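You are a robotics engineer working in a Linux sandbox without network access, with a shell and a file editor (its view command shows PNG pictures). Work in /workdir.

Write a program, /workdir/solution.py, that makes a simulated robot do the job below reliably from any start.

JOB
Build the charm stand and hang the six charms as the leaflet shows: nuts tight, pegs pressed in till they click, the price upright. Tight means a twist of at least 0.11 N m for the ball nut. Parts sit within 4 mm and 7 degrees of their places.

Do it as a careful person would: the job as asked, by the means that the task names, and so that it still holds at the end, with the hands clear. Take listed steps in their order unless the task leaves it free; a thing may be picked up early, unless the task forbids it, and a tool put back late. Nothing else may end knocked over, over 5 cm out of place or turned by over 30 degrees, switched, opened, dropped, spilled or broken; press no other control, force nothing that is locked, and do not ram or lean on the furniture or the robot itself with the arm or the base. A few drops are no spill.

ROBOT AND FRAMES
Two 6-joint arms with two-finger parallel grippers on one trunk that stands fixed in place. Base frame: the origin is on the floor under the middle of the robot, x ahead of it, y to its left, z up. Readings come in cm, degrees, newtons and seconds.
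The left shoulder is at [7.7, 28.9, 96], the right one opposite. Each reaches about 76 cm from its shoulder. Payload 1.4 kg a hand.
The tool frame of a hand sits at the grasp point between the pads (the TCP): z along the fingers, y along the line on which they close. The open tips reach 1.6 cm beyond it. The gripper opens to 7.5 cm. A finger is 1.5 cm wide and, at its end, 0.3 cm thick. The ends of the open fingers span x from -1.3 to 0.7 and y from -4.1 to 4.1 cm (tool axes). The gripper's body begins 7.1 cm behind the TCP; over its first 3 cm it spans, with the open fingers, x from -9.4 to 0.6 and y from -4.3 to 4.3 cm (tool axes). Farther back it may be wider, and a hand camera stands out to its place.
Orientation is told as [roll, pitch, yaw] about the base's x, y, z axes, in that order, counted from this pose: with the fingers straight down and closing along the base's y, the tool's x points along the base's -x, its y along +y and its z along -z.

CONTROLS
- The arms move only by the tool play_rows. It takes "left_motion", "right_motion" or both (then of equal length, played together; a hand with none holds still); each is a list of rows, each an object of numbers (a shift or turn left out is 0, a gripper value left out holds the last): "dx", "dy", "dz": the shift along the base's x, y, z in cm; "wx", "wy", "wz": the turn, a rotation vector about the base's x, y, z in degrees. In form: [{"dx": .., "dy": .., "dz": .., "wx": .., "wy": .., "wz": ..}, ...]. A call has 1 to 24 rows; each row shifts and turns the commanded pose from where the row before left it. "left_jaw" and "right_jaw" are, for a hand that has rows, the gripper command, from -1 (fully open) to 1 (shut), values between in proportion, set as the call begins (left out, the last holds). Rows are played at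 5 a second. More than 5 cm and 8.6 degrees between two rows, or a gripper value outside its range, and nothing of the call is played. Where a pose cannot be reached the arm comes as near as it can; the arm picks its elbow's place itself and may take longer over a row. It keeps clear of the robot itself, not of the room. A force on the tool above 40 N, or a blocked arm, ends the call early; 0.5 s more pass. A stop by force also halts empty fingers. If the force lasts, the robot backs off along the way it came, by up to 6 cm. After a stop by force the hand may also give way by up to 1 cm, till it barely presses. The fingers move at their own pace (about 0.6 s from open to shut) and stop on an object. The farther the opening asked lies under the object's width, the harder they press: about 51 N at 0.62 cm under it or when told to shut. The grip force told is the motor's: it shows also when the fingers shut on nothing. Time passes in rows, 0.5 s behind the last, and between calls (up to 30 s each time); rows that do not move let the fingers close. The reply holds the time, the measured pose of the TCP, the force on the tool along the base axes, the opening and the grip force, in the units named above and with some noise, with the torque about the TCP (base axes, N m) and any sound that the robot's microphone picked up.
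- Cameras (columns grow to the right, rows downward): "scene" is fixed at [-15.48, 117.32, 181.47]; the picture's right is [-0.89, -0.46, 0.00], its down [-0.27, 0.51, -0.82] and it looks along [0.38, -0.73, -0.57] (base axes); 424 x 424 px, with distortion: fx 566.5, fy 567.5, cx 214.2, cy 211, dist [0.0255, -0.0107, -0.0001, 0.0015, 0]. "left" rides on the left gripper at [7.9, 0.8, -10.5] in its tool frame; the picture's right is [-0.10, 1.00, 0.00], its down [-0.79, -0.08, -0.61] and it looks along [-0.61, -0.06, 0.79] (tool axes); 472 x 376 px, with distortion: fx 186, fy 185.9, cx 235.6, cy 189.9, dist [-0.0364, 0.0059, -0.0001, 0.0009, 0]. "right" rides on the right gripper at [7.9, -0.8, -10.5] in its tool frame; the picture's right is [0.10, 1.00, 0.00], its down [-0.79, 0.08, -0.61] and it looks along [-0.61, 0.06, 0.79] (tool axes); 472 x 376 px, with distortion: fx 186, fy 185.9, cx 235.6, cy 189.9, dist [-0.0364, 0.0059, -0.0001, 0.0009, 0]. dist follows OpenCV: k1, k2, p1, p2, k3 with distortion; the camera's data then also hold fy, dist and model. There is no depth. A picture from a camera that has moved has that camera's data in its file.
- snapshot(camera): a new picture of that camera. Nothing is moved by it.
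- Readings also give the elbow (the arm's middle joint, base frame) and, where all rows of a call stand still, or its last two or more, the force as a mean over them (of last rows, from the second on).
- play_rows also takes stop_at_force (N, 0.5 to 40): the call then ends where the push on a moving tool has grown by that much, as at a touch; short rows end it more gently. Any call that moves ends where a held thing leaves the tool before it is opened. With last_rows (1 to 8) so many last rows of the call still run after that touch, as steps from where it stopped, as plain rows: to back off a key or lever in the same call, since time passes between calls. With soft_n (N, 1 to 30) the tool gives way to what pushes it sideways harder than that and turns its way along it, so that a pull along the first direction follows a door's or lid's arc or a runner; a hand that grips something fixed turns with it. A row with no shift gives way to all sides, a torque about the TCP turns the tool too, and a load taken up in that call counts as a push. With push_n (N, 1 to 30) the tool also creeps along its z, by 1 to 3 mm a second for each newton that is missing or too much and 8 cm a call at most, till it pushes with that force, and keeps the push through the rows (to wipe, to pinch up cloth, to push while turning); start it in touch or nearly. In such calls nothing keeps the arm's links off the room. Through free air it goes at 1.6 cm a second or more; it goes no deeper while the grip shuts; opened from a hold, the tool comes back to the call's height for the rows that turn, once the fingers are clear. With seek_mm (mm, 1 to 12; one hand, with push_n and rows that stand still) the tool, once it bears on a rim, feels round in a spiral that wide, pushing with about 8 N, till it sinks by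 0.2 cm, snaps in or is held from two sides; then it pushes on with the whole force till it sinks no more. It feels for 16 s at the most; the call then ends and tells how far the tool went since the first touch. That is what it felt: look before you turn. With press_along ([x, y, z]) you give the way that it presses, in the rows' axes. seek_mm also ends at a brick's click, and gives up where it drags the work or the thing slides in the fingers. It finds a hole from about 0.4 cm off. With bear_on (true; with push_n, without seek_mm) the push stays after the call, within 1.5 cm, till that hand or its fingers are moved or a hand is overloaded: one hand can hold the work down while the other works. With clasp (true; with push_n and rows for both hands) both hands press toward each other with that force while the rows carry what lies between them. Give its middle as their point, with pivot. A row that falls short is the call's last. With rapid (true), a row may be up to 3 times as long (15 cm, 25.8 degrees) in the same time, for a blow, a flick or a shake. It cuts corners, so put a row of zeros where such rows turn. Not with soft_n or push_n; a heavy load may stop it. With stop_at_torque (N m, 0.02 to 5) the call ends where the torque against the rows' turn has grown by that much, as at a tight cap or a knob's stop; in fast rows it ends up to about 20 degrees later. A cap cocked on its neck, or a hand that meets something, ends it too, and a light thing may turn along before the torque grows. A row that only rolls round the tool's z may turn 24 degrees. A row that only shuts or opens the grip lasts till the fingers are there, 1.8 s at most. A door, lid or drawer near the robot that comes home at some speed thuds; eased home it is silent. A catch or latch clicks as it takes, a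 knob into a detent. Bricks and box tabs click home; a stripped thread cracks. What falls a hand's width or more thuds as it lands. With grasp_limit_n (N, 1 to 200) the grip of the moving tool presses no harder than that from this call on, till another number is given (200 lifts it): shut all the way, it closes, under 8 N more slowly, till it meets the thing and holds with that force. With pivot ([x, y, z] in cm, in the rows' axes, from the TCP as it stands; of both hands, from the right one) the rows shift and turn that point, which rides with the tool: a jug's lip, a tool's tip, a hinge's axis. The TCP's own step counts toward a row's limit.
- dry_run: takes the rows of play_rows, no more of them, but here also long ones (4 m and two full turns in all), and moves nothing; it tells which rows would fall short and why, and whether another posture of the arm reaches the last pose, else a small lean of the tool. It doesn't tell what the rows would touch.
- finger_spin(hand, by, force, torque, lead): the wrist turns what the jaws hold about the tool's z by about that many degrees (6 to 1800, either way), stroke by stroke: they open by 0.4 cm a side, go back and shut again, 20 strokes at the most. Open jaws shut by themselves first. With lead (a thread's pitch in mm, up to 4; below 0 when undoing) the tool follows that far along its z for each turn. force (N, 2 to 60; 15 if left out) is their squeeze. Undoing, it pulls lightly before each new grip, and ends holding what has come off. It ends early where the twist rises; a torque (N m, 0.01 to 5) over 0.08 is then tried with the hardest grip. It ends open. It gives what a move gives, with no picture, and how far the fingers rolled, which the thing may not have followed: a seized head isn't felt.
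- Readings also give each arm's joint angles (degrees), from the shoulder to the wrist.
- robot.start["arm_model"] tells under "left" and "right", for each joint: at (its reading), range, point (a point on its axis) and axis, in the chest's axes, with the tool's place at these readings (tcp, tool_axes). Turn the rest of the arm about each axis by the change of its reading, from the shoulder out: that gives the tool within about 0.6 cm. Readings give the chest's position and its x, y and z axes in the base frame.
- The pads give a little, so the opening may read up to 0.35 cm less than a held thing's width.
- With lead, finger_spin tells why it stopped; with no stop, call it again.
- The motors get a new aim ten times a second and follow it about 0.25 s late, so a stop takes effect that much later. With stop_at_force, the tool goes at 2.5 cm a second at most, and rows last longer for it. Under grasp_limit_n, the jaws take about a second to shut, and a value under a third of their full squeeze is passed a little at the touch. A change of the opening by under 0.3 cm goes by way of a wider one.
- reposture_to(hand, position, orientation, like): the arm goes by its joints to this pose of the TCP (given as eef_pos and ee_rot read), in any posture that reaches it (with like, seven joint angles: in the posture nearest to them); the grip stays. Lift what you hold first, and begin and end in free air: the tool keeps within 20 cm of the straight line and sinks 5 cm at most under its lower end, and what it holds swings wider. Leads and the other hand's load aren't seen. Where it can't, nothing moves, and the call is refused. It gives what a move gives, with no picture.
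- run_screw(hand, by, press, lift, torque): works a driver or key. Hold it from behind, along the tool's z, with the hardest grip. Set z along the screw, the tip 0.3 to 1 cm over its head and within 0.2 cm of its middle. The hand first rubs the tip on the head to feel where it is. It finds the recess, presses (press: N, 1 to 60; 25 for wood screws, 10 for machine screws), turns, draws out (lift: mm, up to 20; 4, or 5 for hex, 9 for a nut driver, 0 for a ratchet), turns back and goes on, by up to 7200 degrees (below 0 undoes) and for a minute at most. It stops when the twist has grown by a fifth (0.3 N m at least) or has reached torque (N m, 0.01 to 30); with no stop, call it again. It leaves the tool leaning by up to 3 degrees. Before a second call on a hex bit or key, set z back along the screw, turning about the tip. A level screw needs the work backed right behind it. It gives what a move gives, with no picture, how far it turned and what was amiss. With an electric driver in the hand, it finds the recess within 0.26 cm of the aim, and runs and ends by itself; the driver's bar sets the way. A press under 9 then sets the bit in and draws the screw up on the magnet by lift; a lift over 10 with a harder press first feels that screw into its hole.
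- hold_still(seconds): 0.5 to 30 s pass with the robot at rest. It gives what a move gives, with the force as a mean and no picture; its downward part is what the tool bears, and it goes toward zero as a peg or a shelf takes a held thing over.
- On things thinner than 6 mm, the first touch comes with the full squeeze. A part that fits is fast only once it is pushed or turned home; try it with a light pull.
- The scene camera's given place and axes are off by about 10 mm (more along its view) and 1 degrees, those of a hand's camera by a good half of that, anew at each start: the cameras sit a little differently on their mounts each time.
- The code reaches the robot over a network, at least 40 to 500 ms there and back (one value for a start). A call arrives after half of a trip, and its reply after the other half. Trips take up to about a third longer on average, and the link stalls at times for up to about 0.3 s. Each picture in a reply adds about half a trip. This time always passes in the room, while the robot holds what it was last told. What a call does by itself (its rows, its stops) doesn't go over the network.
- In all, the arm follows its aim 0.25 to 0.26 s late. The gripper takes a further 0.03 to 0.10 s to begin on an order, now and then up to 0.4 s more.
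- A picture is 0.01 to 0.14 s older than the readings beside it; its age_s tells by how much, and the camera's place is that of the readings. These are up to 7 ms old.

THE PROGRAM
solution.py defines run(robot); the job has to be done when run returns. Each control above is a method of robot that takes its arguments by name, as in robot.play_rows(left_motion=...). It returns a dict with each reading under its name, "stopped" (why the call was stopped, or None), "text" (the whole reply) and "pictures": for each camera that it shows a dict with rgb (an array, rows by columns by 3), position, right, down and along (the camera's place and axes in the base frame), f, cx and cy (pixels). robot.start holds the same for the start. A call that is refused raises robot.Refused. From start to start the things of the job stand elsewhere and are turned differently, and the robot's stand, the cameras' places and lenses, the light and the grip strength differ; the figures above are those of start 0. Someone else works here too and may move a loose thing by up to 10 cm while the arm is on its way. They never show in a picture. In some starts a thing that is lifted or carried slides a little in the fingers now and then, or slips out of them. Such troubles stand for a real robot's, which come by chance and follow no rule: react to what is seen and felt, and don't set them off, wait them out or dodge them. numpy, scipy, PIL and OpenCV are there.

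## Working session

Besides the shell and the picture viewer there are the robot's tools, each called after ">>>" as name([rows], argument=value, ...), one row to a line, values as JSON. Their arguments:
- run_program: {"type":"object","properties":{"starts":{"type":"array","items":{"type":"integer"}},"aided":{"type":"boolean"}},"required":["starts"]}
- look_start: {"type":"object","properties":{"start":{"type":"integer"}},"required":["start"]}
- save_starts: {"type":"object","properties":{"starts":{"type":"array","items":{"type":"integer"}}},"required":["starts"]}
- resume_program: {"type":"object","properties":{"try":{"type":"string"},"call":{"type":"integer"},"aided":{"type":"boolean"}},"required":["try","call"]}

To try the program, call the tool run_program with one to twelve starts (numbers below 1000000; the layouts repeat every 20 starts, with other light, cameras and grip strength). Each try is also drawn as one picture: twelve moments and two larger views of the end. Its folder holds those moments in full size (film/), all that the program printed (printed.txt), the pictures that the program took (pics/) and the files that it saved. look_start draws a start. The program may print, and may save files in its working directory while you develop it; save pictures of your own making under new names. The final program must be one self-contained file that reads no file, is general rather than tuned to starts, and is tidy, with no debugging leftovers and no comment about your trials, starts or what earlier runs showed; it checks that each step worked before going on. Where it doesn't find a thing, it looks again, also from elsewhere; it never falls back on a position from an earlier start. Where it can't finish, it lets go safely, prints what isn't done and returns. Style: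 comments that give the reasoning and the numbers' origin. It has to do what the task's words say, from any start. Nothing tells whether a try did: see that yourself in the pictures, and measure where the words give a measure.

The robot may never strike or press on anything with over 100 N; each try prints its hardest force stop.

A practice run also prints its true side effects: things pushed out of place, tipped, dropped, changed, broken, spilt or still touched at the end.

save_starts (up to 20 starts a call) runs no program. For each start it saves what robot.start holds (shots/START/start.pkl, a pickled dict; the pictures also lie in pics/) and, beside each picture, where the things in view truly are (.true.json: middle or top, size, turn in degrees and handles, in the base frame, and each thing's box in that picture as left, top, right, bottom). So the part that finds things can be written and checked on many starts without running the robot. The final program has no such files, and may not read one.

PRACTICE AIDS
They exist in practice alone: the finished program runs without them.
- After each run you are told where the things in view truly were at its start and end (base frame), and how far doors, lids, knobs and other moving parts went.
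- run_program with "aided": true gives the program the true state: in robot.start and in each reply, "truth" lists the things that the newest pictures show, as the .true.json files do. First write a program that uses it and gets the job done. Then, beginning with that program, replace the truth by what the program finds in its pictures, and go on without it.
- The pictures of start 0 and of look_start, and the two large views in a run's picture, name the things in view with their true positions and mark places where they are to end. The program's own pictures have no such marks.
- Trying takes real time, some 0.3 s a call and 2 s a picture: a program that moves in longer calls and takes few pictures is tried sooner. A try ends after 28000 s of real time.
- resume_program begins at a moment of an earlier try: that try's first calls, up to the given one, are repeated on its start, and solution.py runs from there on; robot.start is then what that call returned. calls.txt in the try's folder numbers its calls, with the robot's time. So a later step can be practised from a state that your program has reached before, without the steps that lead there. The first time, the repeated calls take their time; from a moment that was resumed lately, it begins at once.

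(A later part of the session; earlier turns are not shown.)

View /workdir/v/a.png

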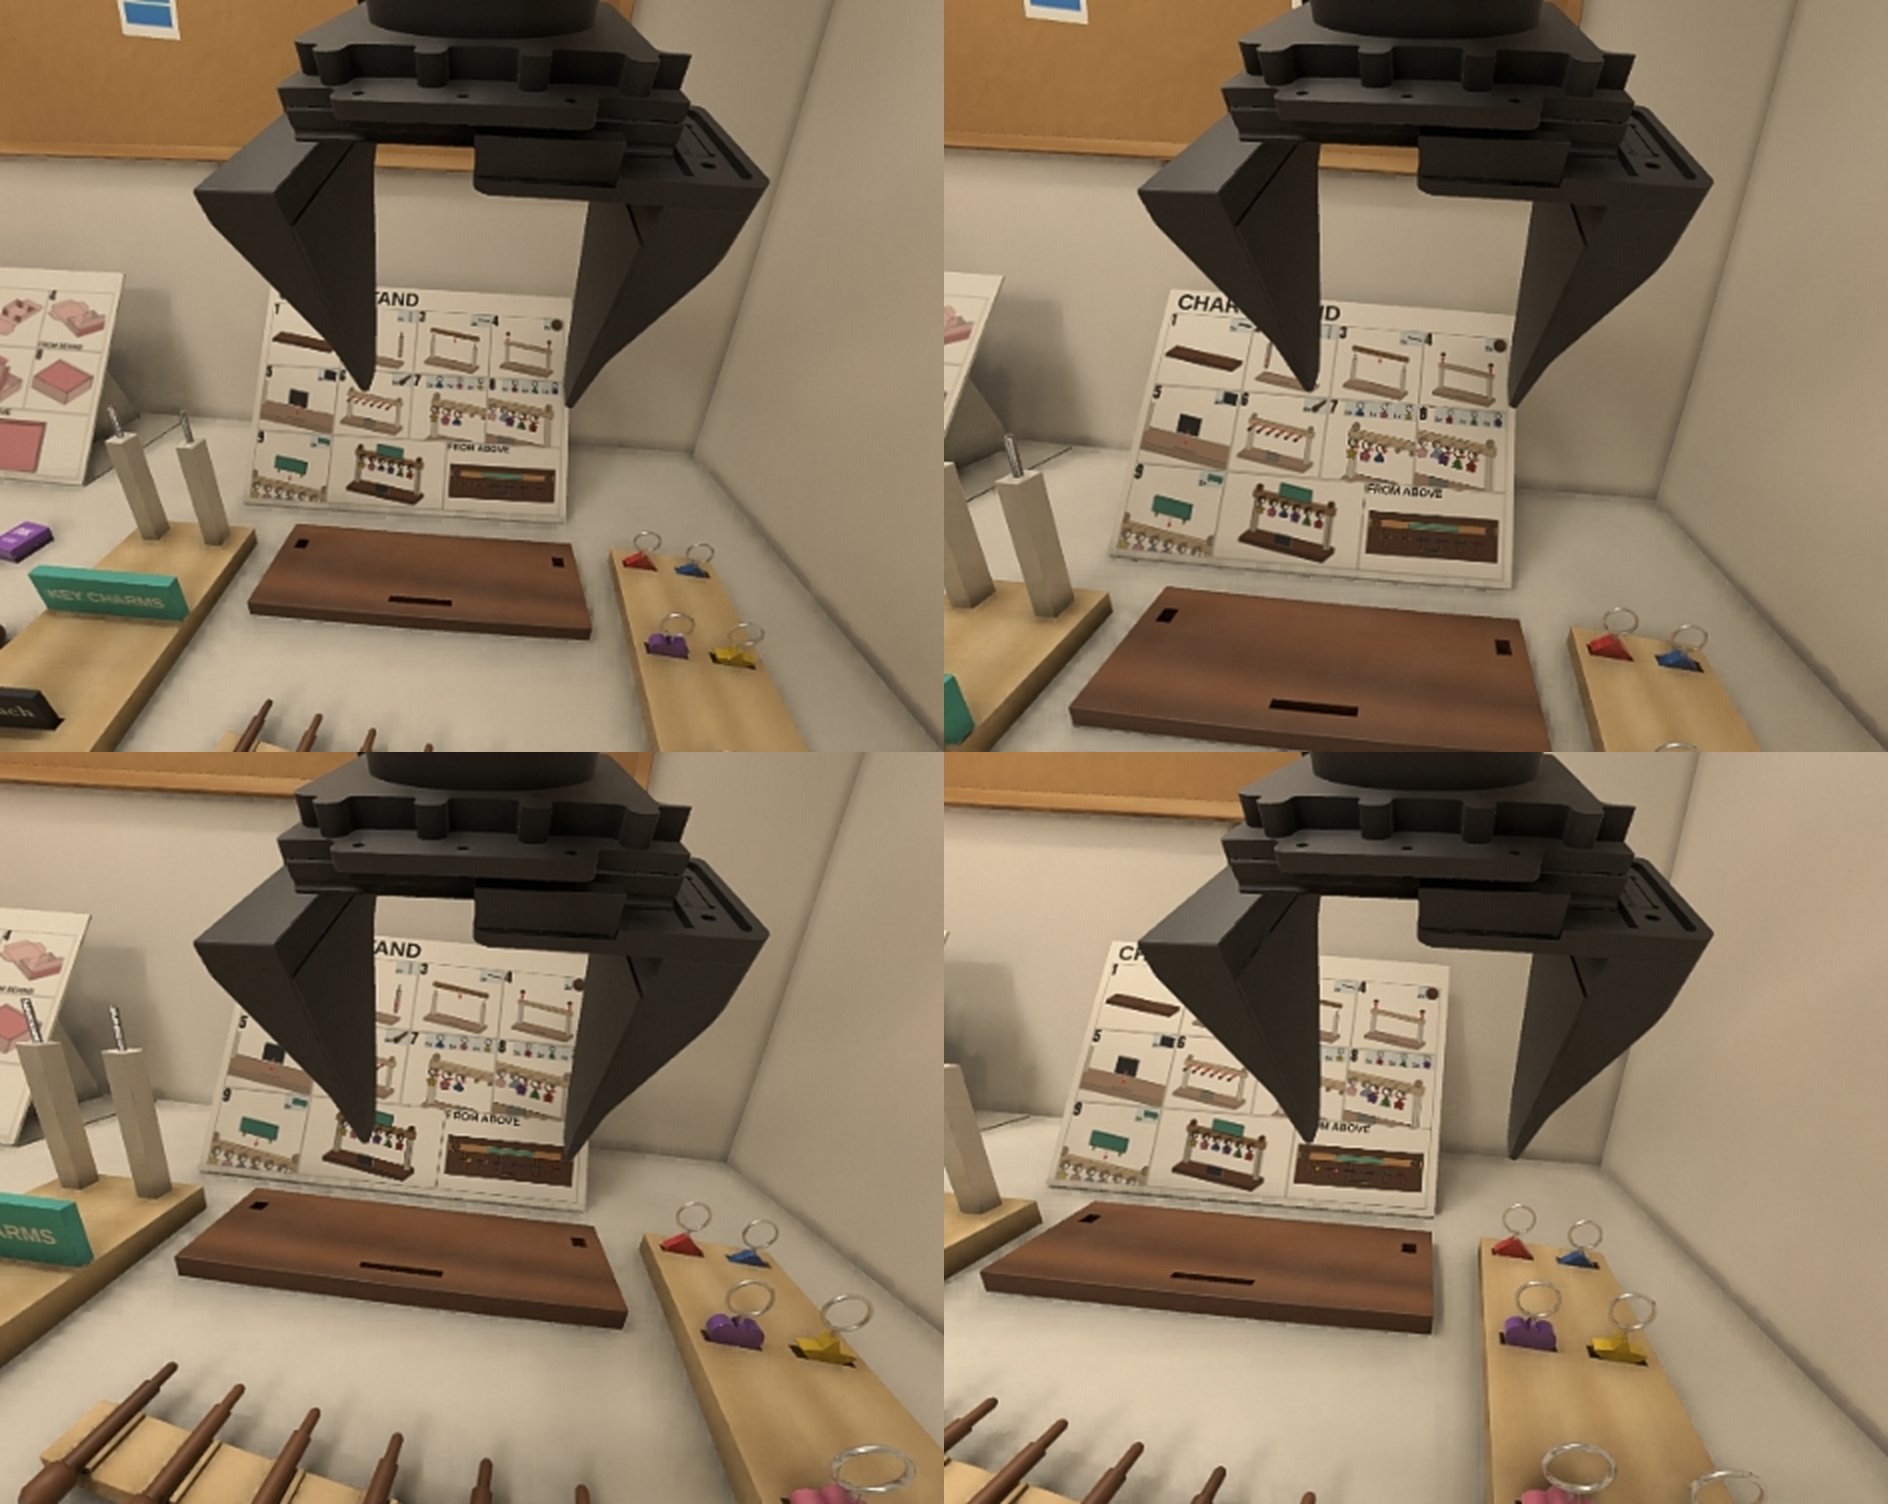

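```bash
cd /workdir; mkdir -p dev; cat > dev/k0.py <<'E'
import numpy as np, pickle
from scipy.spatial.transform import Rotation as Rot
np.set_printoptions(precision=2,suppress=True,linewidth=150)
def rv(a,deg): return Rot.from_rotvec(np.array(a)/max(1e-9,np.linalg.norm(a))*np.radians(deg)).as_matrix()
for s in (0,4,6):
  st=pickle.load(open(f'/workdir/shots/{s}/start.pkl','rb'))
  for h in('left','right'):
    m=st['arm_model'][h]
    P=np.array(m['point']);A=np.array(m['axis']);tcp=np.array(m['tcp']);T=np.array(m['tool_axes']).T
    q=np.array([0,0,0,90,90,90,0.])
    # move to canonical
    for i in range(7):
        R=rv(A[i],q[i]-m['at'][i]); p=P[i].copy()
        for j in range(i+1,7): P[j]=R@(P[j]-p)+p; A[j]=R@A[j]
        tcp=R@(tcp-p)+p; T=R@T
    print(s,h); print(np.c_[P,A].tolist() if 0 else np.c_[P,A]); print(tcp,T.T.ravel())
E
python3 dev/k0.py
```

```text
0 left
[[ 6.   30.   -4.09  0.    0.   -1.  ]
 [ 8.   30.    0.    0.    1.    0.  ]
 [ 8.   30.    0.    0.    0.    0.  ]
 [ 8.   30.   26.4   0.    1.    0.  ]
 [32.51 29.99 32.4   0.    1.    0.  ]
 [36.45 30.   25.    1.   -0.   -0.  ]
 [32.5  30.   21.47  0.   -0.    1.  ]]
[28.1  30.    8.36] [-1.  0.  0.  0.  1.  0. -0.  0. -1.]
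0 right
[[  6.   -30.    -4.09   0.     0.     1.  ]
 [  8.   -30.    -0.    -0.     1.     0.  ]
 [  8.   -30.    -0.     0.     0.     0.  ]
 [  8.   -30.    26.4   -0.     1.     0.  ]
 [ 32.5  -29.99  32.4   -0.     1.     0.  ]
 [ 36.45 -30.    25.    -1.    -0.    -0.  ]
 [ 32.5  -30.    21.47   0.     0.    -1.  ]]
[ 28.1  -30.     8.37] [-1.  0. -0. -0.  1.  0.  0.  0. -1.]
4 left
[[ 6.   30.   -4.09  0.    0.   -1.  ]
 [ 8.   30.    0.    0.    1.    0.  ]
 [ 8.   30.    0.    0.    0.    0.  ]
 [ 8.   30.   26.4   0.    1.   -0.  ]
 [32.5  30.   32.4   0.    1.   -0.  ]
 [36.45 30.   25.    1.   -0.   -0.  ]
 [32.5  30.   21.47  0.   -0.    1.  ]]
[28.1  30.    8.37] [-1.  0. -0. -0.  1.  0. -0.  0. -1.]
4 right
[[  6.   -30.    -4.09   0.     0.     1.  ]
 [  8.   -30.     0.    -0.     1.     0.  ]
 [  8.   -30.     0.     0.     0.     0.  ]
 [  8.01 -30.    26.4   -0.     1.     0.  ]
 [ 32.51 -29.99  32.39  -0.     1.     0.  ]
 [ 36.45 -29.99  24.99  -1.    -0.     0.  ]
 [ 32.51 -30.    21.46  -0.    -0.    -1.  ]]
[ 28.1  -30.     8.37] [-1. -0.  0. -0.  1. -0. -0. -0. -1.]
6 left
[[ 6.   30.   -4.09  0.    0.   -1.  ]
 [ 8.   30.   -0.    0.    1.    0.  ]
 [ 8.   30.   -0.    0.    0.    0.  ]
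 [ 8.   30.   26.4   0.    1.    0.  ]
 [32.5  29.99 32.4   0.    1.   -0.  ]
 [36.45 30.   25.    1.    0.    0.  ]
 [32.51 30.   21.47  0.    0.    1.  ]]
[28.1  30.    8.37] [-1.  0.  0. -0.  1. -0. -0. -0. -1.]
6 right
[[  6.   -30.    -4.09   0.     0.     1.  ]
 [  8.   -29.99   0.     0.     1.     0.  ]
 [  8.   -29.99   0.     0.     0.     0.  ]
 [  8.   -30.    26.4    0.     1.     0.  ]
 [ 32.5  -30.    32.4    0.     1.     0.  ]
 [ 36.45 -30.    25.    -1.     0.     0.  ]
 [ 32.5  -30.    21.47   0.     0.    -1.  ]]
[ 28.1  -30.     8.37] [-1.  0.  0. -0.  1.  0.  0.  0. -1.]
```

```bash
cd /workdir; cat > dev/geo.py <<'E'
import numpy as np, json, pickle, cv2, math
from scipy.spatial.transform import Rotation as Rot
np.set_printoptions(precision=2,suppress=True,linewidth=170)
DOWN=np.diag([-1.,1,-1])
def rot(v): return Rot.from_rotvec(np.radians(np.asarray(v,float))).as_matrix()
def rvec(R): return Rot.from_matrix(R).as_rotvec(degrees=True)
def from_rpy(rpy): return Rot.from_euler('xyz',rpy,degrees=True).as_matrix()@DOWN
def pose(R,p):
    T=np.eye(4);T[:3,:3]=R;T[:3,3]=p;return T
def inv(T): return pose(T[:3,:3].T,-T[:3,:3].T@T[:3,3])
def app(T,P): return np.asarray(P,float)@T[:3,:3].T+T[:3,3]
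def tool(p,yaw=0,lean=0,roll=0): return pose(rot([0,0,yaw])@rot([0,-lean,0])@DOWN@rot([0,0,roll]),p)
def ik(h,T):
    s=1 if h=='left' else -1
    x,z=T[:3,0],T[:3,2]
    W=T[:3,3]-16.63*z-4.4*x-[6,30*s,96]
    az=math.atan2(W[1],W[0]); u=np.array([math.cos(az),math.sin(az),0]); n=np.array([-u[1],u[0],0])
    phi=math.atan2(z@u,-z[2]); psi=math.asin(np.clip(z@n,-1,1))
    r=math.hypot(W[0],W[1])-2-7.4*math.sin(phi); hh=W[2]+7.4*math.cos(phi)
    D=math.hypot(r,hh); c=(D*D-26.4**2-25.224**2)/(2*26.4*25.224)
    e=math.acos(np.clip(c,-1,1))
    q2=math.atan2(r,hh)-math.atan2(25.224*math.sin(e),26.4+25.224*math.cos(e))
    q2,q3,phi,psi,az=np.degrees([q2,e,phi,psi,az]); q3+=13.76
    R=rot([0,0,az])@rot([0,-phi,0])@rot([psi,0,0])@DOWN
    M=R.T@T[:3,:3]; roll=math.degrees(math.atan2(M[1,0],M[0,0]))
    return np.array([-s*az,q2,q3,180-phi-q2-q3,90+s*psi,-s*roll]),D
LO=np.array([-148,-88,2,-88,2,-118.]);HI=np.array([173,118,175,88,178,118.])
def ok(h,T,Dmax=50.8):
    q,D=ik(h,T); return D<Dmax and (q>LO+2).all() and (q<HI-2).all()
class Cam:
    def __init__(s,d):
        s.T=pose(Rot.from_matrix(np.array([d['right'],d['down'],d['along']]).T).as_matrix(),d['position'])
        s.K=np.array([[d['f'],0,d['cx']],[0,d['fy'],d['cy']],[0,0,1.]]); s.dist=np.array(d['dist'],float); s.rgb=d.get('rgb')
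    def proj(s,P):
        Q=app(inv(s.T),np.atleast_2d(P)); return cv2.projectPoints(Q,np.zeros(3),np.zeros(3),s.K,s.dist)[0][:,0]
    def ray(s,uv):
        n=cv2.undistortPoints(np.array(uv,float).reshape(-1,1,2),s.K,s.dist)[:,0]
        return np.c_[n,np.ones(len(n))]@s.T[:3,:3].T
    def onz(s,uv,z):
        d=s.ray(uv); return s.T[:3,3]+d*((z-s.T[2,3])/d[:,2])[:,None]
def load(path):
    d=json.load(open(path+'.json')); d['rgb']=cv2.imread(path+'.png')[:,:,::-1].copy(); return Cam(d)
def tri(cams,uvs):
    A=np.zeros((3,3));b=np.zeros(3)
    for c,uv in zip(cams,uvs):
        d=c.ray([uv])[0];d/=np.linalg.norm(d);M=np.eye(3)-np.outer(d,d);A+=M;b+=M@c.T[:3,3]
    return np.linalg.solve(A,b)
E
cat > /tmp/a.py <<'E'
import sys; sys.path.insert(0,'/workdir/dev')
from geo import *
print(ik('right',pose(from_rpy([1.4,-30.1,-1.1]),[49.89,-10.2,105.24])), ik('left',pose(from_rpy([.2,-.5,-.4]),[31.84,10.71,95.84])))
c=load('/workdir/runs/003_start0/pics/009_right')
f=lambda X,Y,ox=944,oy=0:(471-(X-ox)/2,375-(Y-oy)/2)
print(c.onz([f(1108,553),f(1513,587)],74.3))
print(c.onz([f(1165,588),f(1519,619),f(1072,707),f(1166,615),f(1503,647),f(1271,705),f(1357,711)],75.8))
c2=load('/workdir/runs/003_start0/pics/018_right')
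print(tri([c,c2],[f(1172,290),f(1110,941,944,752)]),tri([c,c2],[f(1515,316),f(1449,967,944,752)]))
E
python3 /tmp/a.py
```

```text
(array([ 26.34,  37.06,  40.07,  75.06, 102.08,  24.06]), 50.270426798178576) (array([32.78, 18.9 , 87.29, 73.5 , 90.44, 32.38]), 41.36189824357004)
[[ 75.76  22.06  74.3 ]
 [ 77.12 -22.34  74.3 ]]
[[ 71.14  11.73  75.8 ]
 [ 72.   -21.77  75.8 ]
 [ 61.02  11.18  75.8 ]
 [ 68.51   9.71  75.8 ]
 [ 69.13 -19.85  75.8 ]
 [ 62.84  -2.35  75.8 ]
 [ 63.15  -8.54  75.8 ]]
[ 86.09  18.59 102.19] [ 90.23 -21.51 101.48]
```

```bash
cd /workdir; cat > /tmp/a.py <<'E'
import sys; sys.path.insert(0,'/workdir/dev')
from geo import *
# leaflet's bottom right corner in the scene pictures, read from the montage
for s,(X,Y) in {1:(594,243),2:(1041,203),3:(1455,178),4:(186,590),5:(622,595),6:(1047,533),7:(1434,566),8:(191,1035),9:(606,977)}.items():
    c=load(f'/workdir/shots/{s}/pics/000_scene'); print(s,c.onz([(X%424,Y%424)],74))
for s,(X,Y) in {10:(162,157),11:(636,125),13:(1450,143),14:(235,576),15:(595,543),16:(1230,625),17:(1448,618),18:(192,1016),19:(635,1046)}.items():
    c=load(f'/workdir/shots/{s}/pics/000_scene'); print(s,c.onz([(X%424,Y%424)],74))
E
python3 /tmp/a.py
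```

```text
1 [[ 59.46 -12.84  74.  ]]
2 [[ 62.13 -14.62  74.  ]]
3 [[ 70.77 -16.48  74.  ]]
4 [[ 34.35 -59.28  74.  ]]
5 [[ 63.57 -31.6   74.  ]]
6 [[ 64.15 -29.12  74.  ]]
7 [[ 68.46 -20.61  74.  ]]
8 [[ 58.9  -21.65  74.  ]]
9 [[ 67.85 -21.66  74.  ]]
10 [[ 72.86 -40.17  74.  ]]
11 [[ 72.26 -28.2   74.  ]]
13 [[ 60.86 -24.38  74.  ]]
14 [[ 64.89 -35.54  74.  ]]
15 [[ 80.45 -42.23  74.  ]]
16 [[ 74.99 -30.95  74.  ]]
17 [[ 68.4  -45.57  74.  ]]
18 [[ 76.45 -39.78  74.  ]]
19 [[ 68.92 -24.37  74.  ]]
```

```bash
cd /workdir; cat > dev/arm0.py <<'E'
from geo import *
import time
class Bot:
    def __init__(s,robot):
        s.robot=robot; s.r=robot.start; s.n=0
        s.cmd={h:s.read(h) for h in('left','right')}
    def read(s,h): return pose(from_rpy(s.r[h+'_ee_rot']),s.r[h+'_eef_pos'])
    def go(s,h,T,step=4,**k):
        A=s.cmd[h]; d=T[:3,3]-A[:3,3]; w=rvec(T[:3,:3]@A[:3,:3].T)
        n=int(max(1,np.ceil(np.linalg.norm(d)/step),np.ceil(np.linalg.norm(w)/8)))
        if not ok(h,T): print('!! unreachable',ik(h,T)); return
        rows=[dict(dx=d[0]/n,dy=d[1]/n,dz=d[2]/n,wx=w[0]/n,wy=w[1]/n,wz=w[2]/n)]*n
        if 'jaw' in k: k[h+'_jaw']=k.pop('jaw')
        s.r=r=s.robot.play_rows(**{h+'_motion':rows},**k)
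        s.cmd[h]=T.copy(); M=s.read(h)
        print('GO',h,T[:3,3],'t',r['clock'],r['stopped'],'err',M[:3,3]-T[:3,3],rvec(M[:3,:3]@T[:3,:3].T),'F',r[h+'_contact_force'],'w',r[h+'_gripper_width'])
        extra=[l for l in r['text'].split('\n') if not l.startswith(('clock','left','right','chest'))]
        if extra: print('   ',extra)
        return r
    def snap(s,c):
        r=s.robot.snapshot(camera=c); s.truth=r.get('truth'); return Cam(r['pictures'][c])
E
cat > solution.py <<'E'
import sys; sys.path.insert(0,'/workdir/dev')
from arm0 import *
def run(robot):
    b=Bot(robot)
    b.go('left',tool([30,35,100]))
    b.go('right',tool([45,-18,100],10,35)); b.snap('right')
    b.go('right',tool([55,-25,97],0,55)); b.snap('right')
    b.go('right',tool([55,-5,97],15,55)); b.snap('right')
E
```

```text
(no output)
```

>>> run_program(starts=[14])

```text
start 14: the program ran to its end; ended at 9 s after 7 calls; force stops 0; side effects: none; picture: runs/004_start14/film.png
truly, at the start (base frame, cm): stand plinth middle [55.5, -4.7, 74.9], turned -89.0 degrees; stand post middle [55.6, 26.2, 83.5], turned -91.0 degrees; stand post middle [55.4, 19.2, 83.5], turned -91.0 degrees; peg rail middle [31.1, -0.7, 75.2], turned -94.0 degrees; star charm middle [47.6, -38.8, 77.8], turned -84.0 degrees; flower charm middle [38.1, -34.1, 77.9], turned -84.0 degrees; cloud charm middle [56.6, -37.9, 77.5], turned -84.0 degrees; butterfly charm middle [47.1, -33.2, 77.8], turned -84.0 degrees; tree charm middle [38.7, -39.7, 77.8], turned -84.0 degrees; house charm middle [56.0, -32.4, 77.8], turned -84.0 degrees; header sign middle [47.0, 22.9, 77.9], turned -91.0 degrees; price board middle [39.0, 23.0, 77.7], turned -91.0 degrees; ball nut middle [66.6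, 21.8, 75.2], turned 55.0 degrees; ball nut middle [29.5, 24.9, 75.2], turned 180.0 degrees; charm peg middle [38.4, -1.9, 75.8], turned -73.0 degrees; charm peg middle [39.5, -5.8, 75.8], turned -73.0 degrees
truly, at the end (base frame, cm): stand plinth middle [55.5, -4.7, 74.9], turned -89.0 degrees; stand post middle [55.6, 26.2, 83.5], turned -91.0 degrees; stand post middle [55.4, 19.2, 83.5], turned -91.0 degrees; peg rail middle [31.1, -0.7, 75.2], turned -94.0 degrees; star charm middle [47.6, -38.8, 77.8], turned -84.0 degrees; flower charm middle [38.1, -34.1, 77.9], turned -84.0 degrees; cloud charm middle [56.6, -37.9, 77.5], turned -84.0 degrees; butterfly charm middle [47.1, -33.2, 77.8], turned -84.0 degrees; tree charm middle [38.7, -39.7, 77.8], turned -84.0 degrees; house charm middle [56.0, -32.4, 77.8], turned -84.0 degrees; header sign middle [47.0, 22.9, 77.9], turned -91.0 degrees; price board middle [39.0, 23.0, 77.7], turned -91.0 degrees; ball nut middle [66.6, 21.8, 75.2], turned 55.0 degrees; ball nut middle [29.5, 24.9, 75.2], turned 180.0 degrees; charm peg middle [38.4, -1.9, 75.8], turned -73.0 degrees; charm peg middle [39.5, -5.8, 75.8], turned -73.0 degrees
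GO left [ 30.  35. 100.] t 2.4 None err [-0.03 -0.18 -0.07] [ 0.81 -0.69  2.  ] F [-0.3, 0.0, -0.2] w 7.5
GO right [ 45. -18. 100.] t 4.2 None err [-0.34  0.09 -0.62] [ 0.56  2.22 -0.69] F [2.2, 0.7, 0.7] w 7.5
GO right [ 55. -25.  97.] t 6.0 None err [-0.95  0.21  0.35] [0.84 2.09 0.43] F [-0.1, -0.2, 0.2] w 7.5
GO right [55. -5. 97.] t 8.2 None err [-0.04 -0.02  0.5 ] [ 0.86 -1.22  1.44] F [-2.1, -0.7, -1.3] w 7.5
```

```bash
cd /workdir; cat > dev/mont.py <<'E'
#!/usr/bin/env python3
# usage: mont.py out scale cols files...   (hand pictures are turned upright)
import sys,os
from PIL import Image,ImageDraw
out,sc,cols=sys.argv[1],float(sys.argv[2]),int(sys.argv[3]); fs=sys.argv[4:]
ims=[]
for f in fs:
    crop=None
    if ':' in f: f,c=f.split(':'); crop=tuple(map(int,c.split(',')))
    im=Image.open(f).convert('RGB')
    if ('left' in f or 'right' in f): im=im.rotate(180)
    if crop: im=im.crop(crop)
    im=im.resize((int(im.width*sc),int(im.height*sc)),Image.LANCZOS); ImageDraw.Draw(im).text((3,3),os.path.basename(f),fill=(255,255,0)); ims.append(im)
w=max(i.width for i in ims);h=max(i.height for i in ims)
W=Image.new('RGB',(w*cols,h*((len(ims)+cols-1)//cols)))
for i,im in enumerate(ims): W.paste(im,((i%cols)*w,(i//cols)*h))
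W.save(out)
E
d=$(ls -d runs/*|tail -1); echo $d; ls $d/pics; python3 dev/mont.py v/a.png 1 3 $(ls $d/pics/*right.png|tail -3)
```

```text
runs/004_start14
000_left.json
000_left.png
000_right.json
000_right.png
000_scene.json
000_scene.png
003_right.json
003_right.png
006_right.json
006_right.png
008_right.json
008_right.png
```

View /workdir/v/a.png

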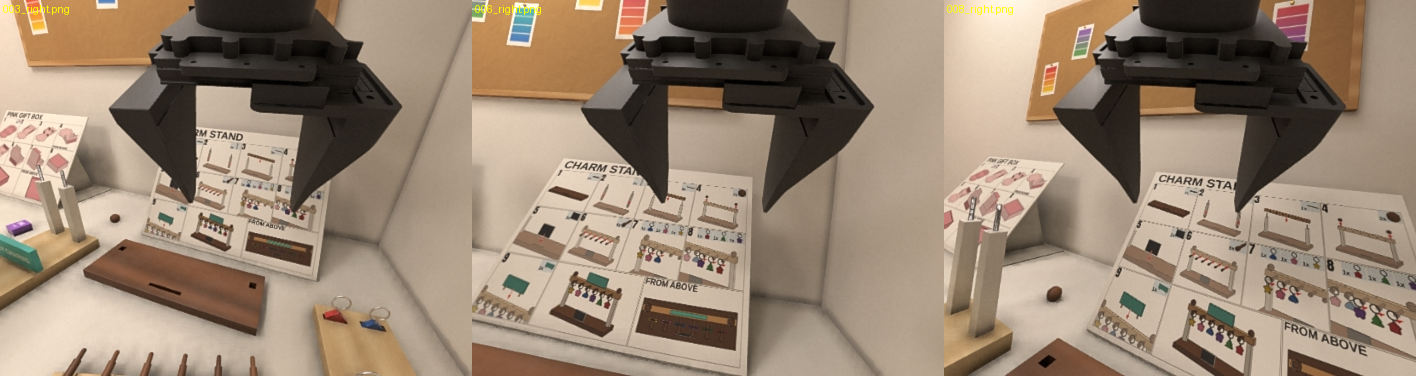

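```bash
cd /workdir; cat > /tmp/a.py <<'E'
import sys; sys.path.insert(0,'/workdir/dev')
from geo import *
c=load('/workdir/runs/004_start14/pics/006_right');c2=load('/workdir/runs/004_start14/pics/008_right');c0=load('/workdir/runs/004_start14/pics/003_right')
f=lambda X,Y:(471-X%472,375-Y)
print(c.onz([f(748,370)],74),c2.onz([f(1086,323)],74),c0.onz([f(141,236),f(318,281)],74))
print(tri([c,c2],[f(561,158),f(1156,172)]))
E
python3 /tmp/a.py
cat > solution.py <<'E'
import sys; sys.path.insert(0,'/workdir/dev')
from arm0 import *
def run(robot):
    b=Bot(robot)
    b.go('left',tool([30,35,100]))
    b.go('right',tool([45,-18,100],10,35))
    b.go('right',tool([60,-18,104],0,70))
    for y in (-25,-15,-5,4): b.go('right',tool([71,y,104],0,75)); b.snap('right')
    for y in (4,-5,-15,-25): b.go('right',tool([67.5,y,96],0,70)); b.snap('right')
    for y in (-25,-15,-5,3): b.go('right',tool([64,y,88],0,62)); b.snap('right')
E
```

```text
[[ 67.09 -30.96  74.  ]] [[68.17 15.06 74.  ]] [[ 67.7   13.12  74.  ]
 [ 65.03 -31.03  74.  ]]
[ 79.83  10.04 102.65]
```

>>> run_program(starts=[14])

```text
start 14: the program ran to its end; ended at 23 s after 25 calls; force stops 0; side effects: none; picture: runs/005_start14/film.png
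truly, at the start (base frame, cm): stand plinth middle [55.5, -4.7, 74.9], turned -89.0 degrees; stand post middle [55.6, 26.2, 83.5], turned -91.0 degrees; stand post middle [55.4, 19.2, 83.5], turned -91.0 degrees; peg rail middle [31.1, -0.7, 75.2], turned -94.0 degrees; star charm middle [47.6, -38.8, 77.8], turned -84.0 degrees; flower charm middle [38.1, -34.1, 77.9], turned -84.0 degrees; cloud charm middle [56.6, -37.9, 77.5], turned -84.0 degrees; butterfly charm middle [47.1, -33.2, 77.8], turned -84.0 degrees; tree charm middle [38.7, -39.7, 77.8], turned -84.0 degrees; house charm middle [56.0, -32.4, 77.8], turned -84.0 degrees; header sign middle [47.0, 22.9, 77.9], turned -91.0 degrees; price board middle [39.0, 23.0, 77.7], turned -91.0 degrees; ball nut middle [66.6, 21.8, 75.2], turned 55.0 degrees; ball nut middle [29.5, 24.9, 75.2], turned 180.0 degrees; charm peg middle [38.4, -1.9, 75.8], turned -73.0 degrees; charm peg middle [39.5, -5.8, 75.8], turned -73.0 degrees
truly, at the end (base frame, cm): stand plinth middle [55.5, -4.7, 74.9], turned -89.0 degrees; stand post middle [55.6, 26.2, 83.5], turned -91.0 degrees; stand post middle [55.4, 19.2, 83.5], turned -91.0 degrees; peg rail middle [31.1, -0.7, 75.2], turned -94.0 degrees; star charm middle [47.6, -38.8, 77.8], turned -84.0 degrees; flower charm middle [38.1, -34.1, 77.9], turned -84.0 degrees; cloud charm middle [56.6, -37.9, 77.5], turned -84.0 degrees; butterfly charm middle [47.1, -33.2, 77.8], turned -84.0 degrees; tree charm middle [38.7, -39.7, 77.8], turned -84.0 degrees; house charm middle [56.0, -32.4, 77.8], turned -84.0 degrees; header sign middle [47.0, 22.9, 77.9], turned -91.0 degrees; price board middle [39.0, 23.0, 77.7], turned -91.0 degrees; ball nut middle [66.6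, 21.8, 75.2], turned 55.0 degrees; ball nut middle [29.5, 24.9, 75.2], turned 180.0 degrees; charm peg middle [38.4, -1.9, 75.8], turned -73.0 degrees; charm peg middle [39.5, -5.8, 75.8], turned -73.0 degrees
GO left [ 30.  35. 100.] t 2.5 None err [-0.02 -0.27 -0.09] [ 0.82 -0.98  2.31] F [-0.3, -0.1, -0.1] w 7.5
GO right [ 45. -18. 100.] t 4.2 None err [-0.68  0.04 -0.71] [ 0.52  3.02 -0.74] F [2.3, 0.8, 0.8] w 7.5
GO right [ 60. -18. 104.] t 5.8 None err [-1.03  0.31  0.05] [0.7  2.4  1.17] F [0.4, 0.6, 0.5] w 7.5
GO right [ 71. -25. 104.] t 7.4 None err [-0.6  -0.29  0.19] [ 0.47  0.09 -1.36] F [-1.7, -0.5, 0.1] w 7.5
GO right [ 71. -15. 104.] t 9.1 None err [-0.33  0.57  1.02] [ 0.02 -1.2   1.7 ] F [-3.9, -1.1, -1.5] w 7.5
GO right [ 71.  -5. 104.] t 10.6 None err [-0.14  0.81  1.48] [ 0.75 -2.11  2.21] F [-3.5, -1.4, -1.5] w 7.5
!! unreachable (array([ 34.18,  69.91,  13.76,  24.28, 122.86,   9.97]), 54.824025564756084)
!! unreachable (array([ 35.66,  68.29,  28.46,  17.39, 123.22,  13.79]), 51.200060819411824)
GO right [67.5 -5.  96. ] t 12.8 None err [-0.09 -0.34 -2.55] [-2.29  3.78  0.8 ] F [3.6, 1.1, 0.0] w 7.5
GO right [ 67.5 -15.   96. ] t 14.3 None err [-0.02 -0.83 -1.65] [-0.49  2.4  -2.11] F [3.6, 0.4, 0.4] w 7.5
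GO right [ 67.5 -25.   96. ] t 15.9 None err [ 0.13 -0.64 -1.52] [ 0.08  2.1  -2.11] F [2.8, -1.0, -0.1] w 7.5
GO right [ 64. -25.  88.] t 17.7 None err [ 0.04 -0.37  0.23] [-0.47  0.4  -0.58] F [1.2, -0.8, 0.5] w 7.5
GO right [ 64. -15.  88.] t 19.2 None err [0.09 0.45 1.01] [ 0.47 -1.29  2.19] F [-2.9, 0.4, 0.8] w 7.5
GO right [64. -5. 88.] t 20.8 None err [0.02 0.44 1.32] [ 1.01 -1.5   2.16] F [-2.4, -0.4, 0.6] w 7.5
GO right [64.  3. 88.] t 22.2 None err [0.1  0.94 1.77] [ 1.88 -2.12  2.34] F [-2.6, -1.3, 0.3] w 7.5
```

```bash
cd /workdir; d=$(ls -d runs/*|tail -1); python3 dev/mont.py v/a.png 1 4 $(ls $d/pics/*right.png|tail -12); ls $d/pics/*right.png
```

```text
runs/005_start14/pics/000_right.png
runs/005_start14/pics/006_right.png
runs/005_start14/pics/008_right.png
runs/005_start14/pics/010_right.png
runs/005_start14/pics/011_right.png
runs/005_start14/pics/013_right.png
runs/005_start14/pics/015_right.png
runs/005_start14/pics/017_right.png
runs/005_start14/pics/019_right.png
runs/005_start14/pics/022_right.png
runs/005_start14/pics/024_right.png
runs/005_start14/pics/026_right.png
runs/005_start14/pics/029_right.png
```

View /workdir/v/a.png

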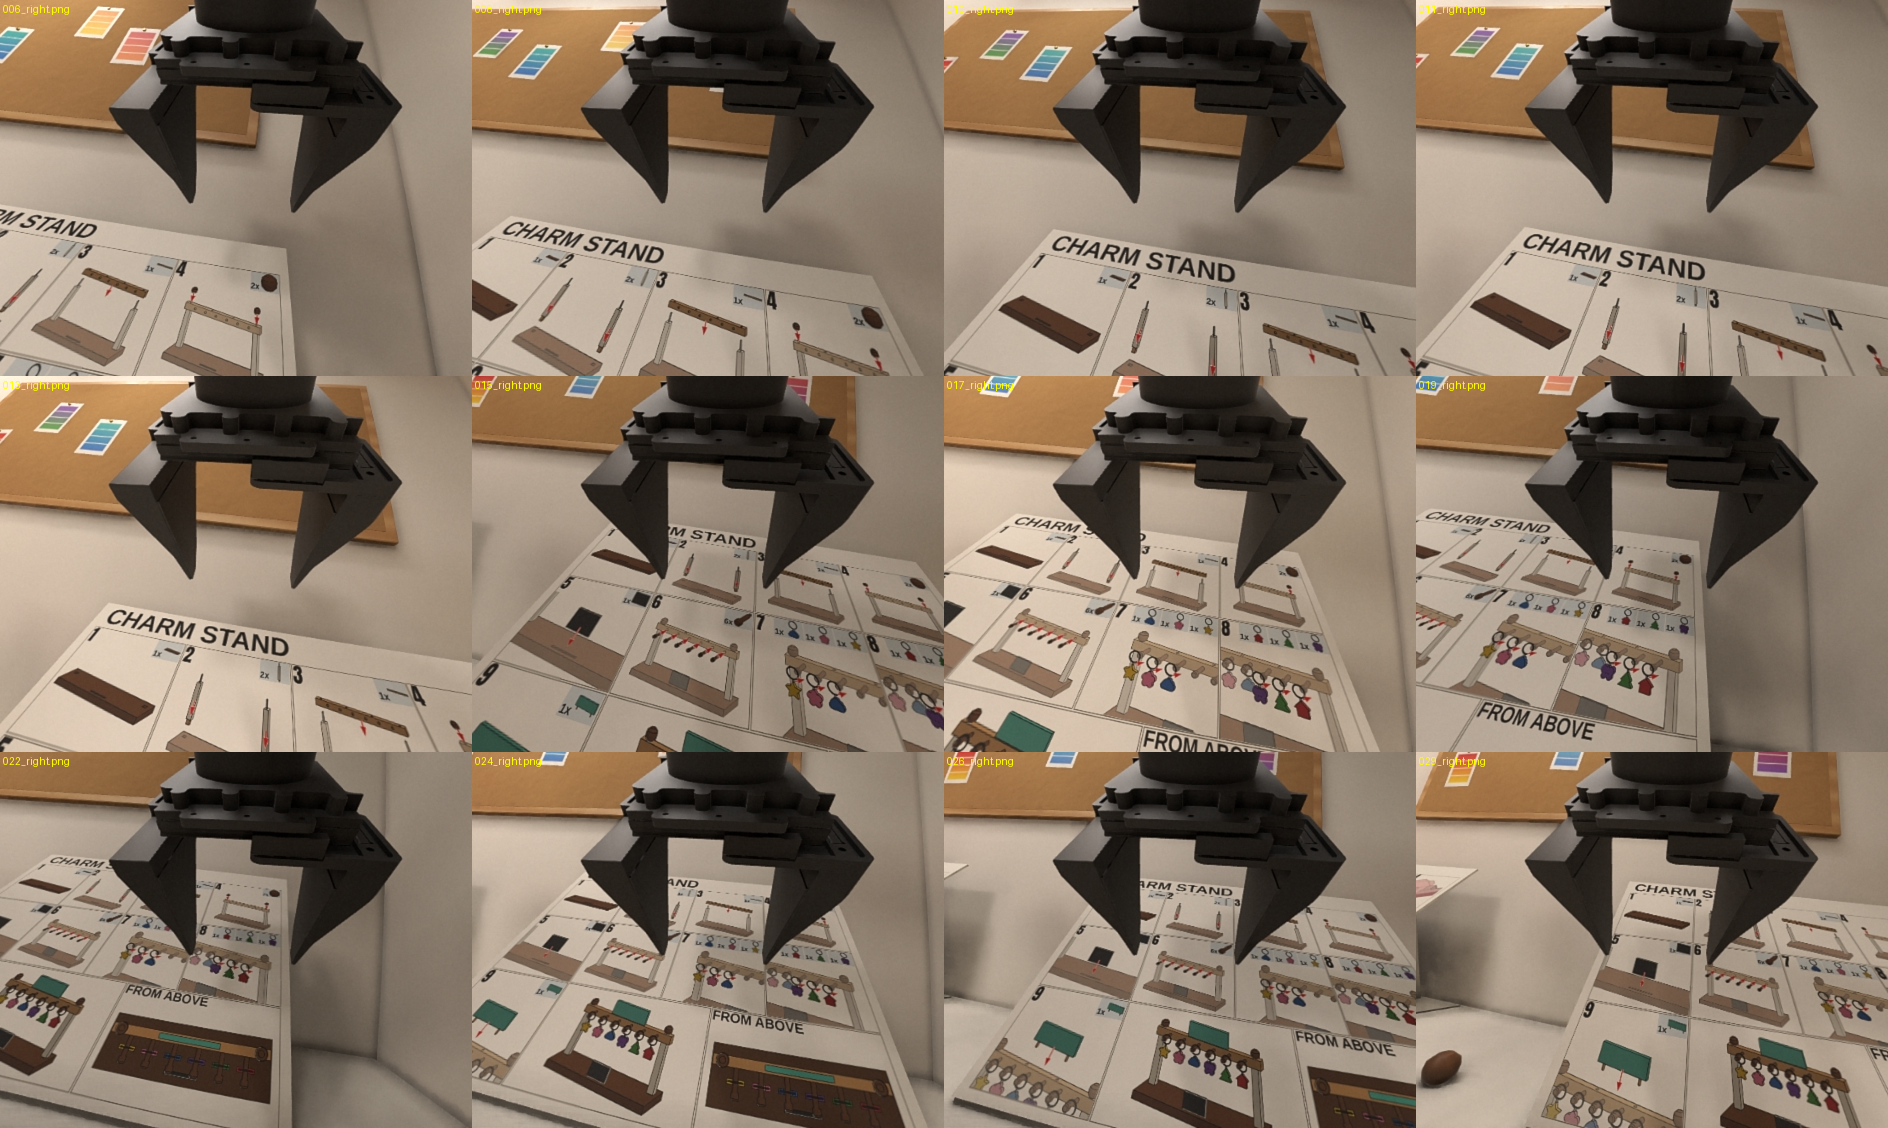

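```bash
cd /workdir; d=runs/005_start14/pics; python3 dev/mont.py v/a.png 3.4 2 $d/017_right.png:10,200,290,376 $d/019_right.png:20,190,300,366 $d/022_right.png:20,200,300,376 $d/026_right.png:30,200,310,376 $d/013_right.png:40,220,320,376 $d/006_right.png:20,220,300,376
```

```text
(no output)
```

View /workdir/v/a.png

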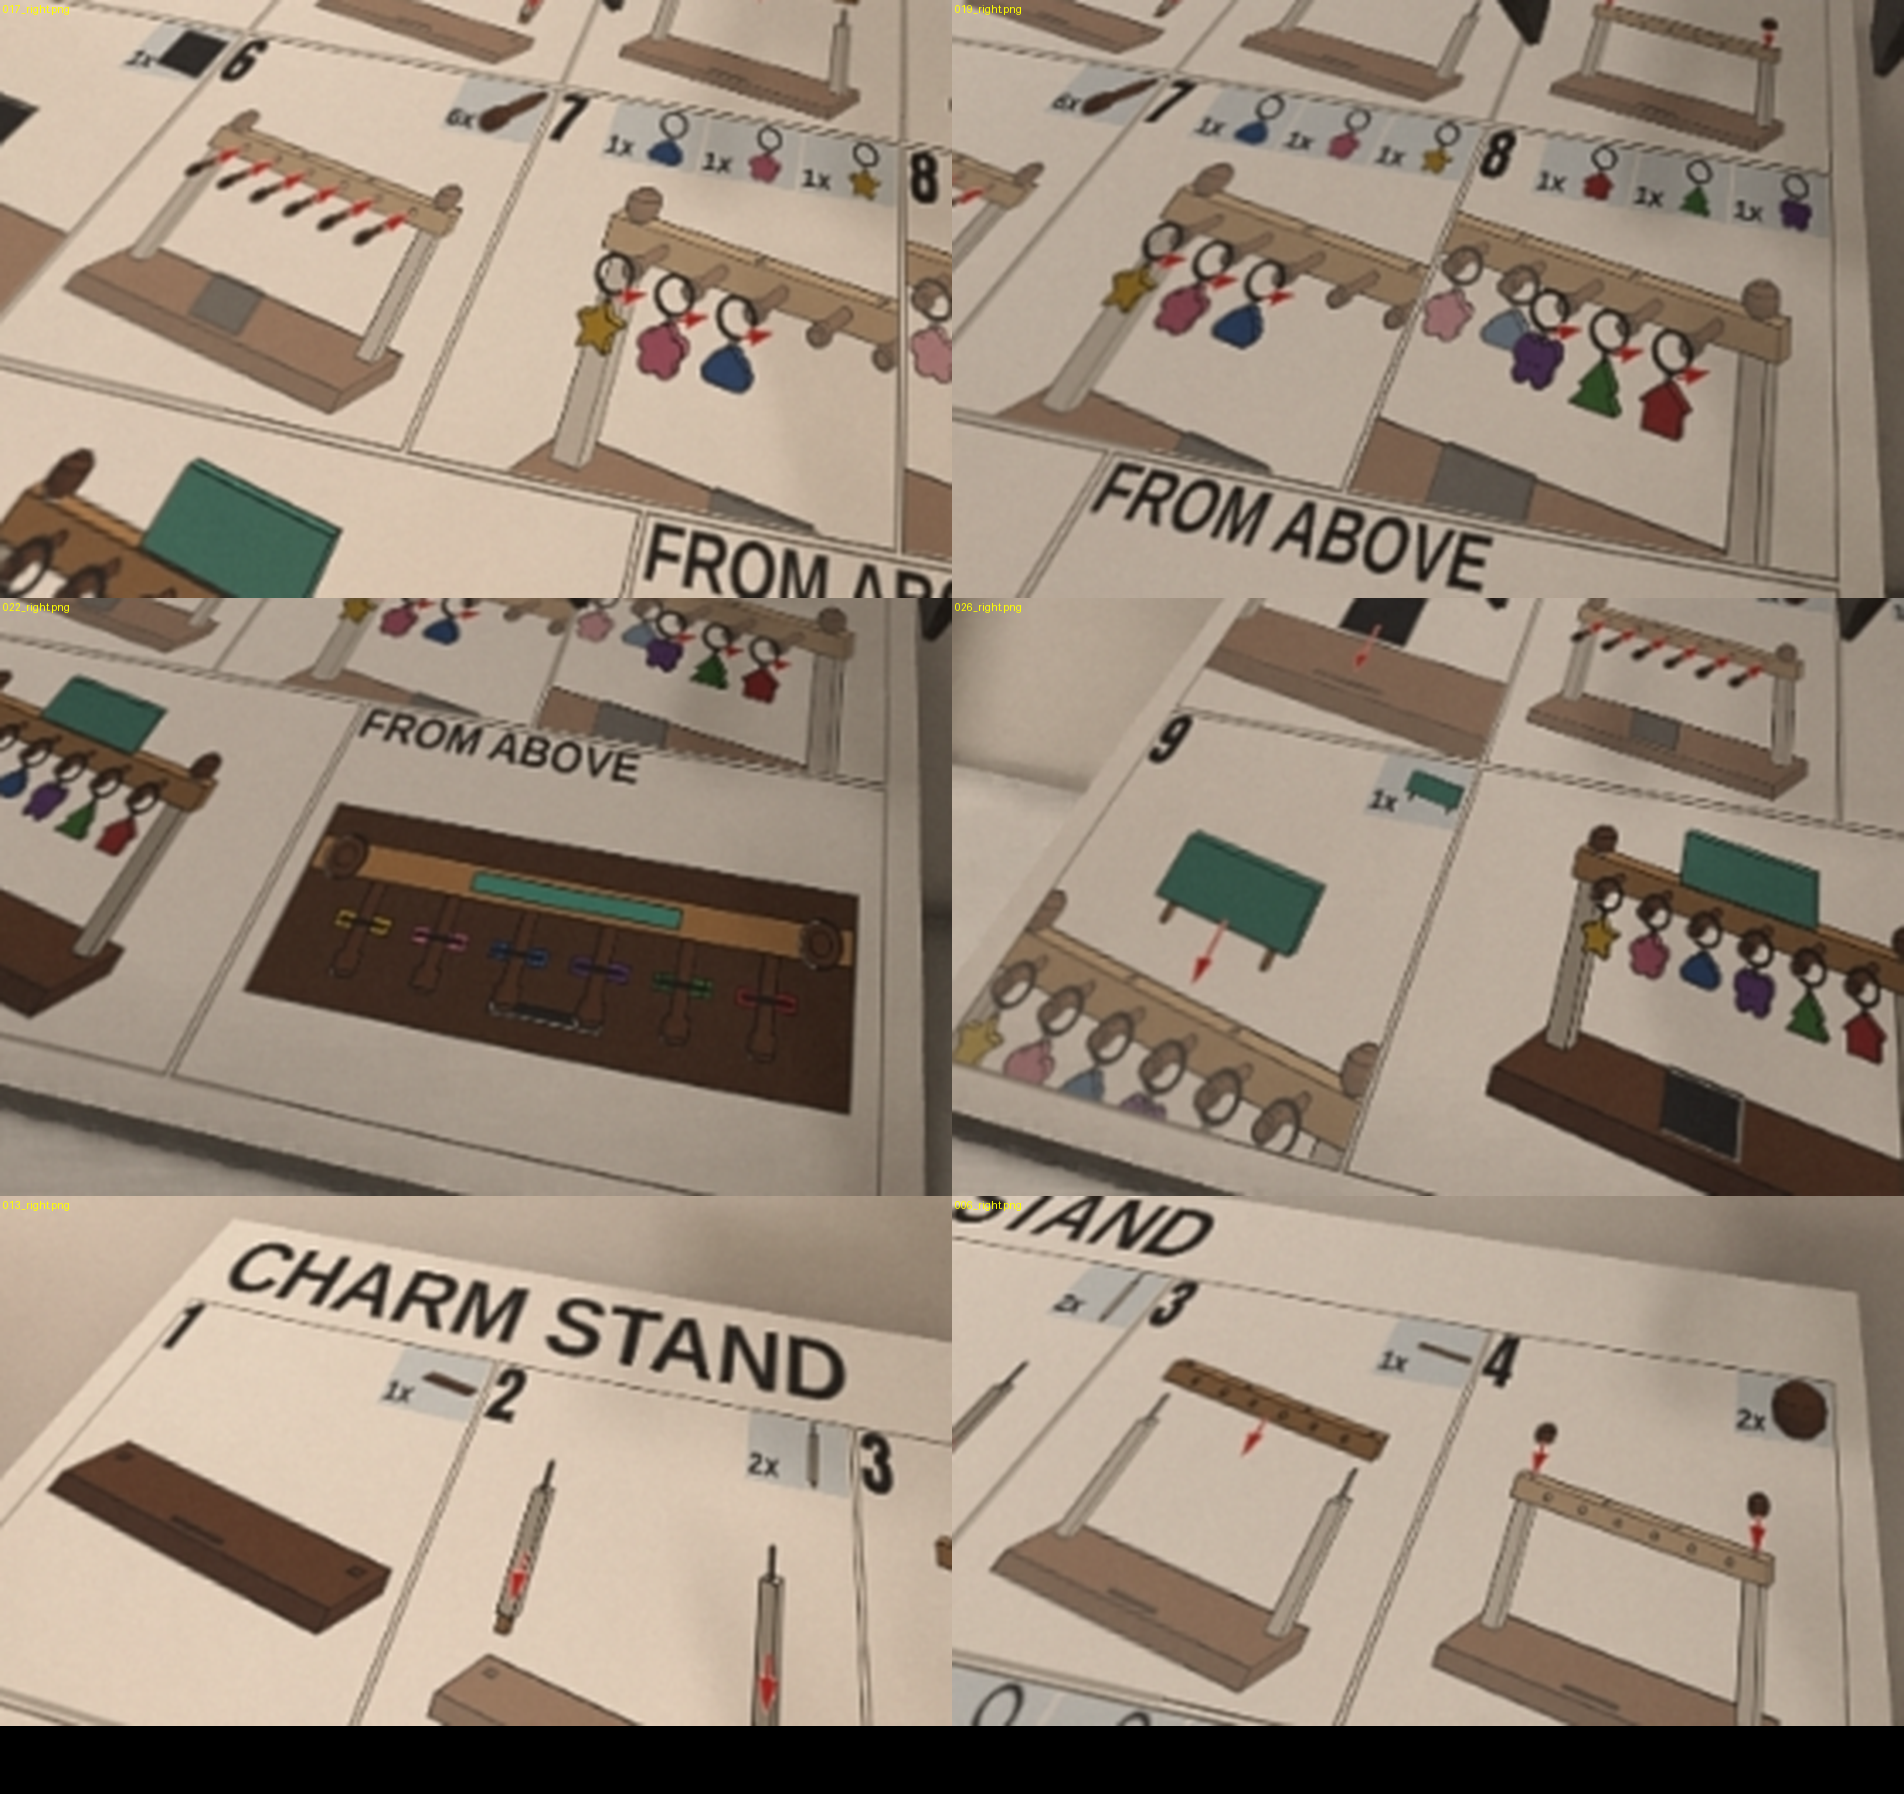

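```bash
cd /workdir
cat > solution.py <<'E'
import sys; sys.path.insert(0,'/workdir/dev')
from arm0 import *
def run(robot):
    b=Bot(robot); t0=time.time()
    tr=robot.start['truth']; 
    if isinstance(tr,dict): tr=tr['things']
    G=lambda n:[np.array(t['centre']) for t in tr if n in t['name']]
    print(str(robot.start['truth'])[:300])
    b.go('left',tool([30,35,100]))
    def view(h,P,yaw,lean,d,el):
        # camera d away from P, looking down by el
        a=rot([0,0,yaw])@[np.cos(np.radians(el)),0,-np.sin(np.radians(el))]
        T=tool([0,0,0],yaw,lean); T[:3,3]=P-d*a-T[:3,:3]@[7.9,0,-10.5]
        U=b.cmd[h].copy(); U[2,3]=max(U[2,3],90); b.go(h,U)
        U=T.copy(); U[2,3]=max(T[2,3],90); b.go(h,U); b.go(h,T); b.snap(h)
    rail=G('rail')[0]; peg=G('charm peg')[0]; pl=G('plinth')[0]
    view('right',rail+[0,-10,0],0,15,13,52)
    view('right',rail+[0,0,0],30,25,12,42)
    view('right',rail+[0,-8,0],80,15,14,52)
    view('right',peg+[2,-12,0],10,25,11,50)
    view('right',peg+[2,-14,0],80,25,11,45)
    view('right',pl+[2,-14,0],0,25,12,50)
    view('right',pl+[-3,0,0],20,30,12,45)
    view('right',G('flower')[0]+[0,-2,0],0,35,12,35)
    view('right',G('butterfly')[0]+[0,-2,0],-50,30,13,40)
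    b.go('right',tool([30,-35,100]))
    view('left',G('price')[0],0,30,12,35)
    view('left',G('nut')[1],0,20,10,50)
    print('real',t0,time.time())
E
```

```text
(no output)
```

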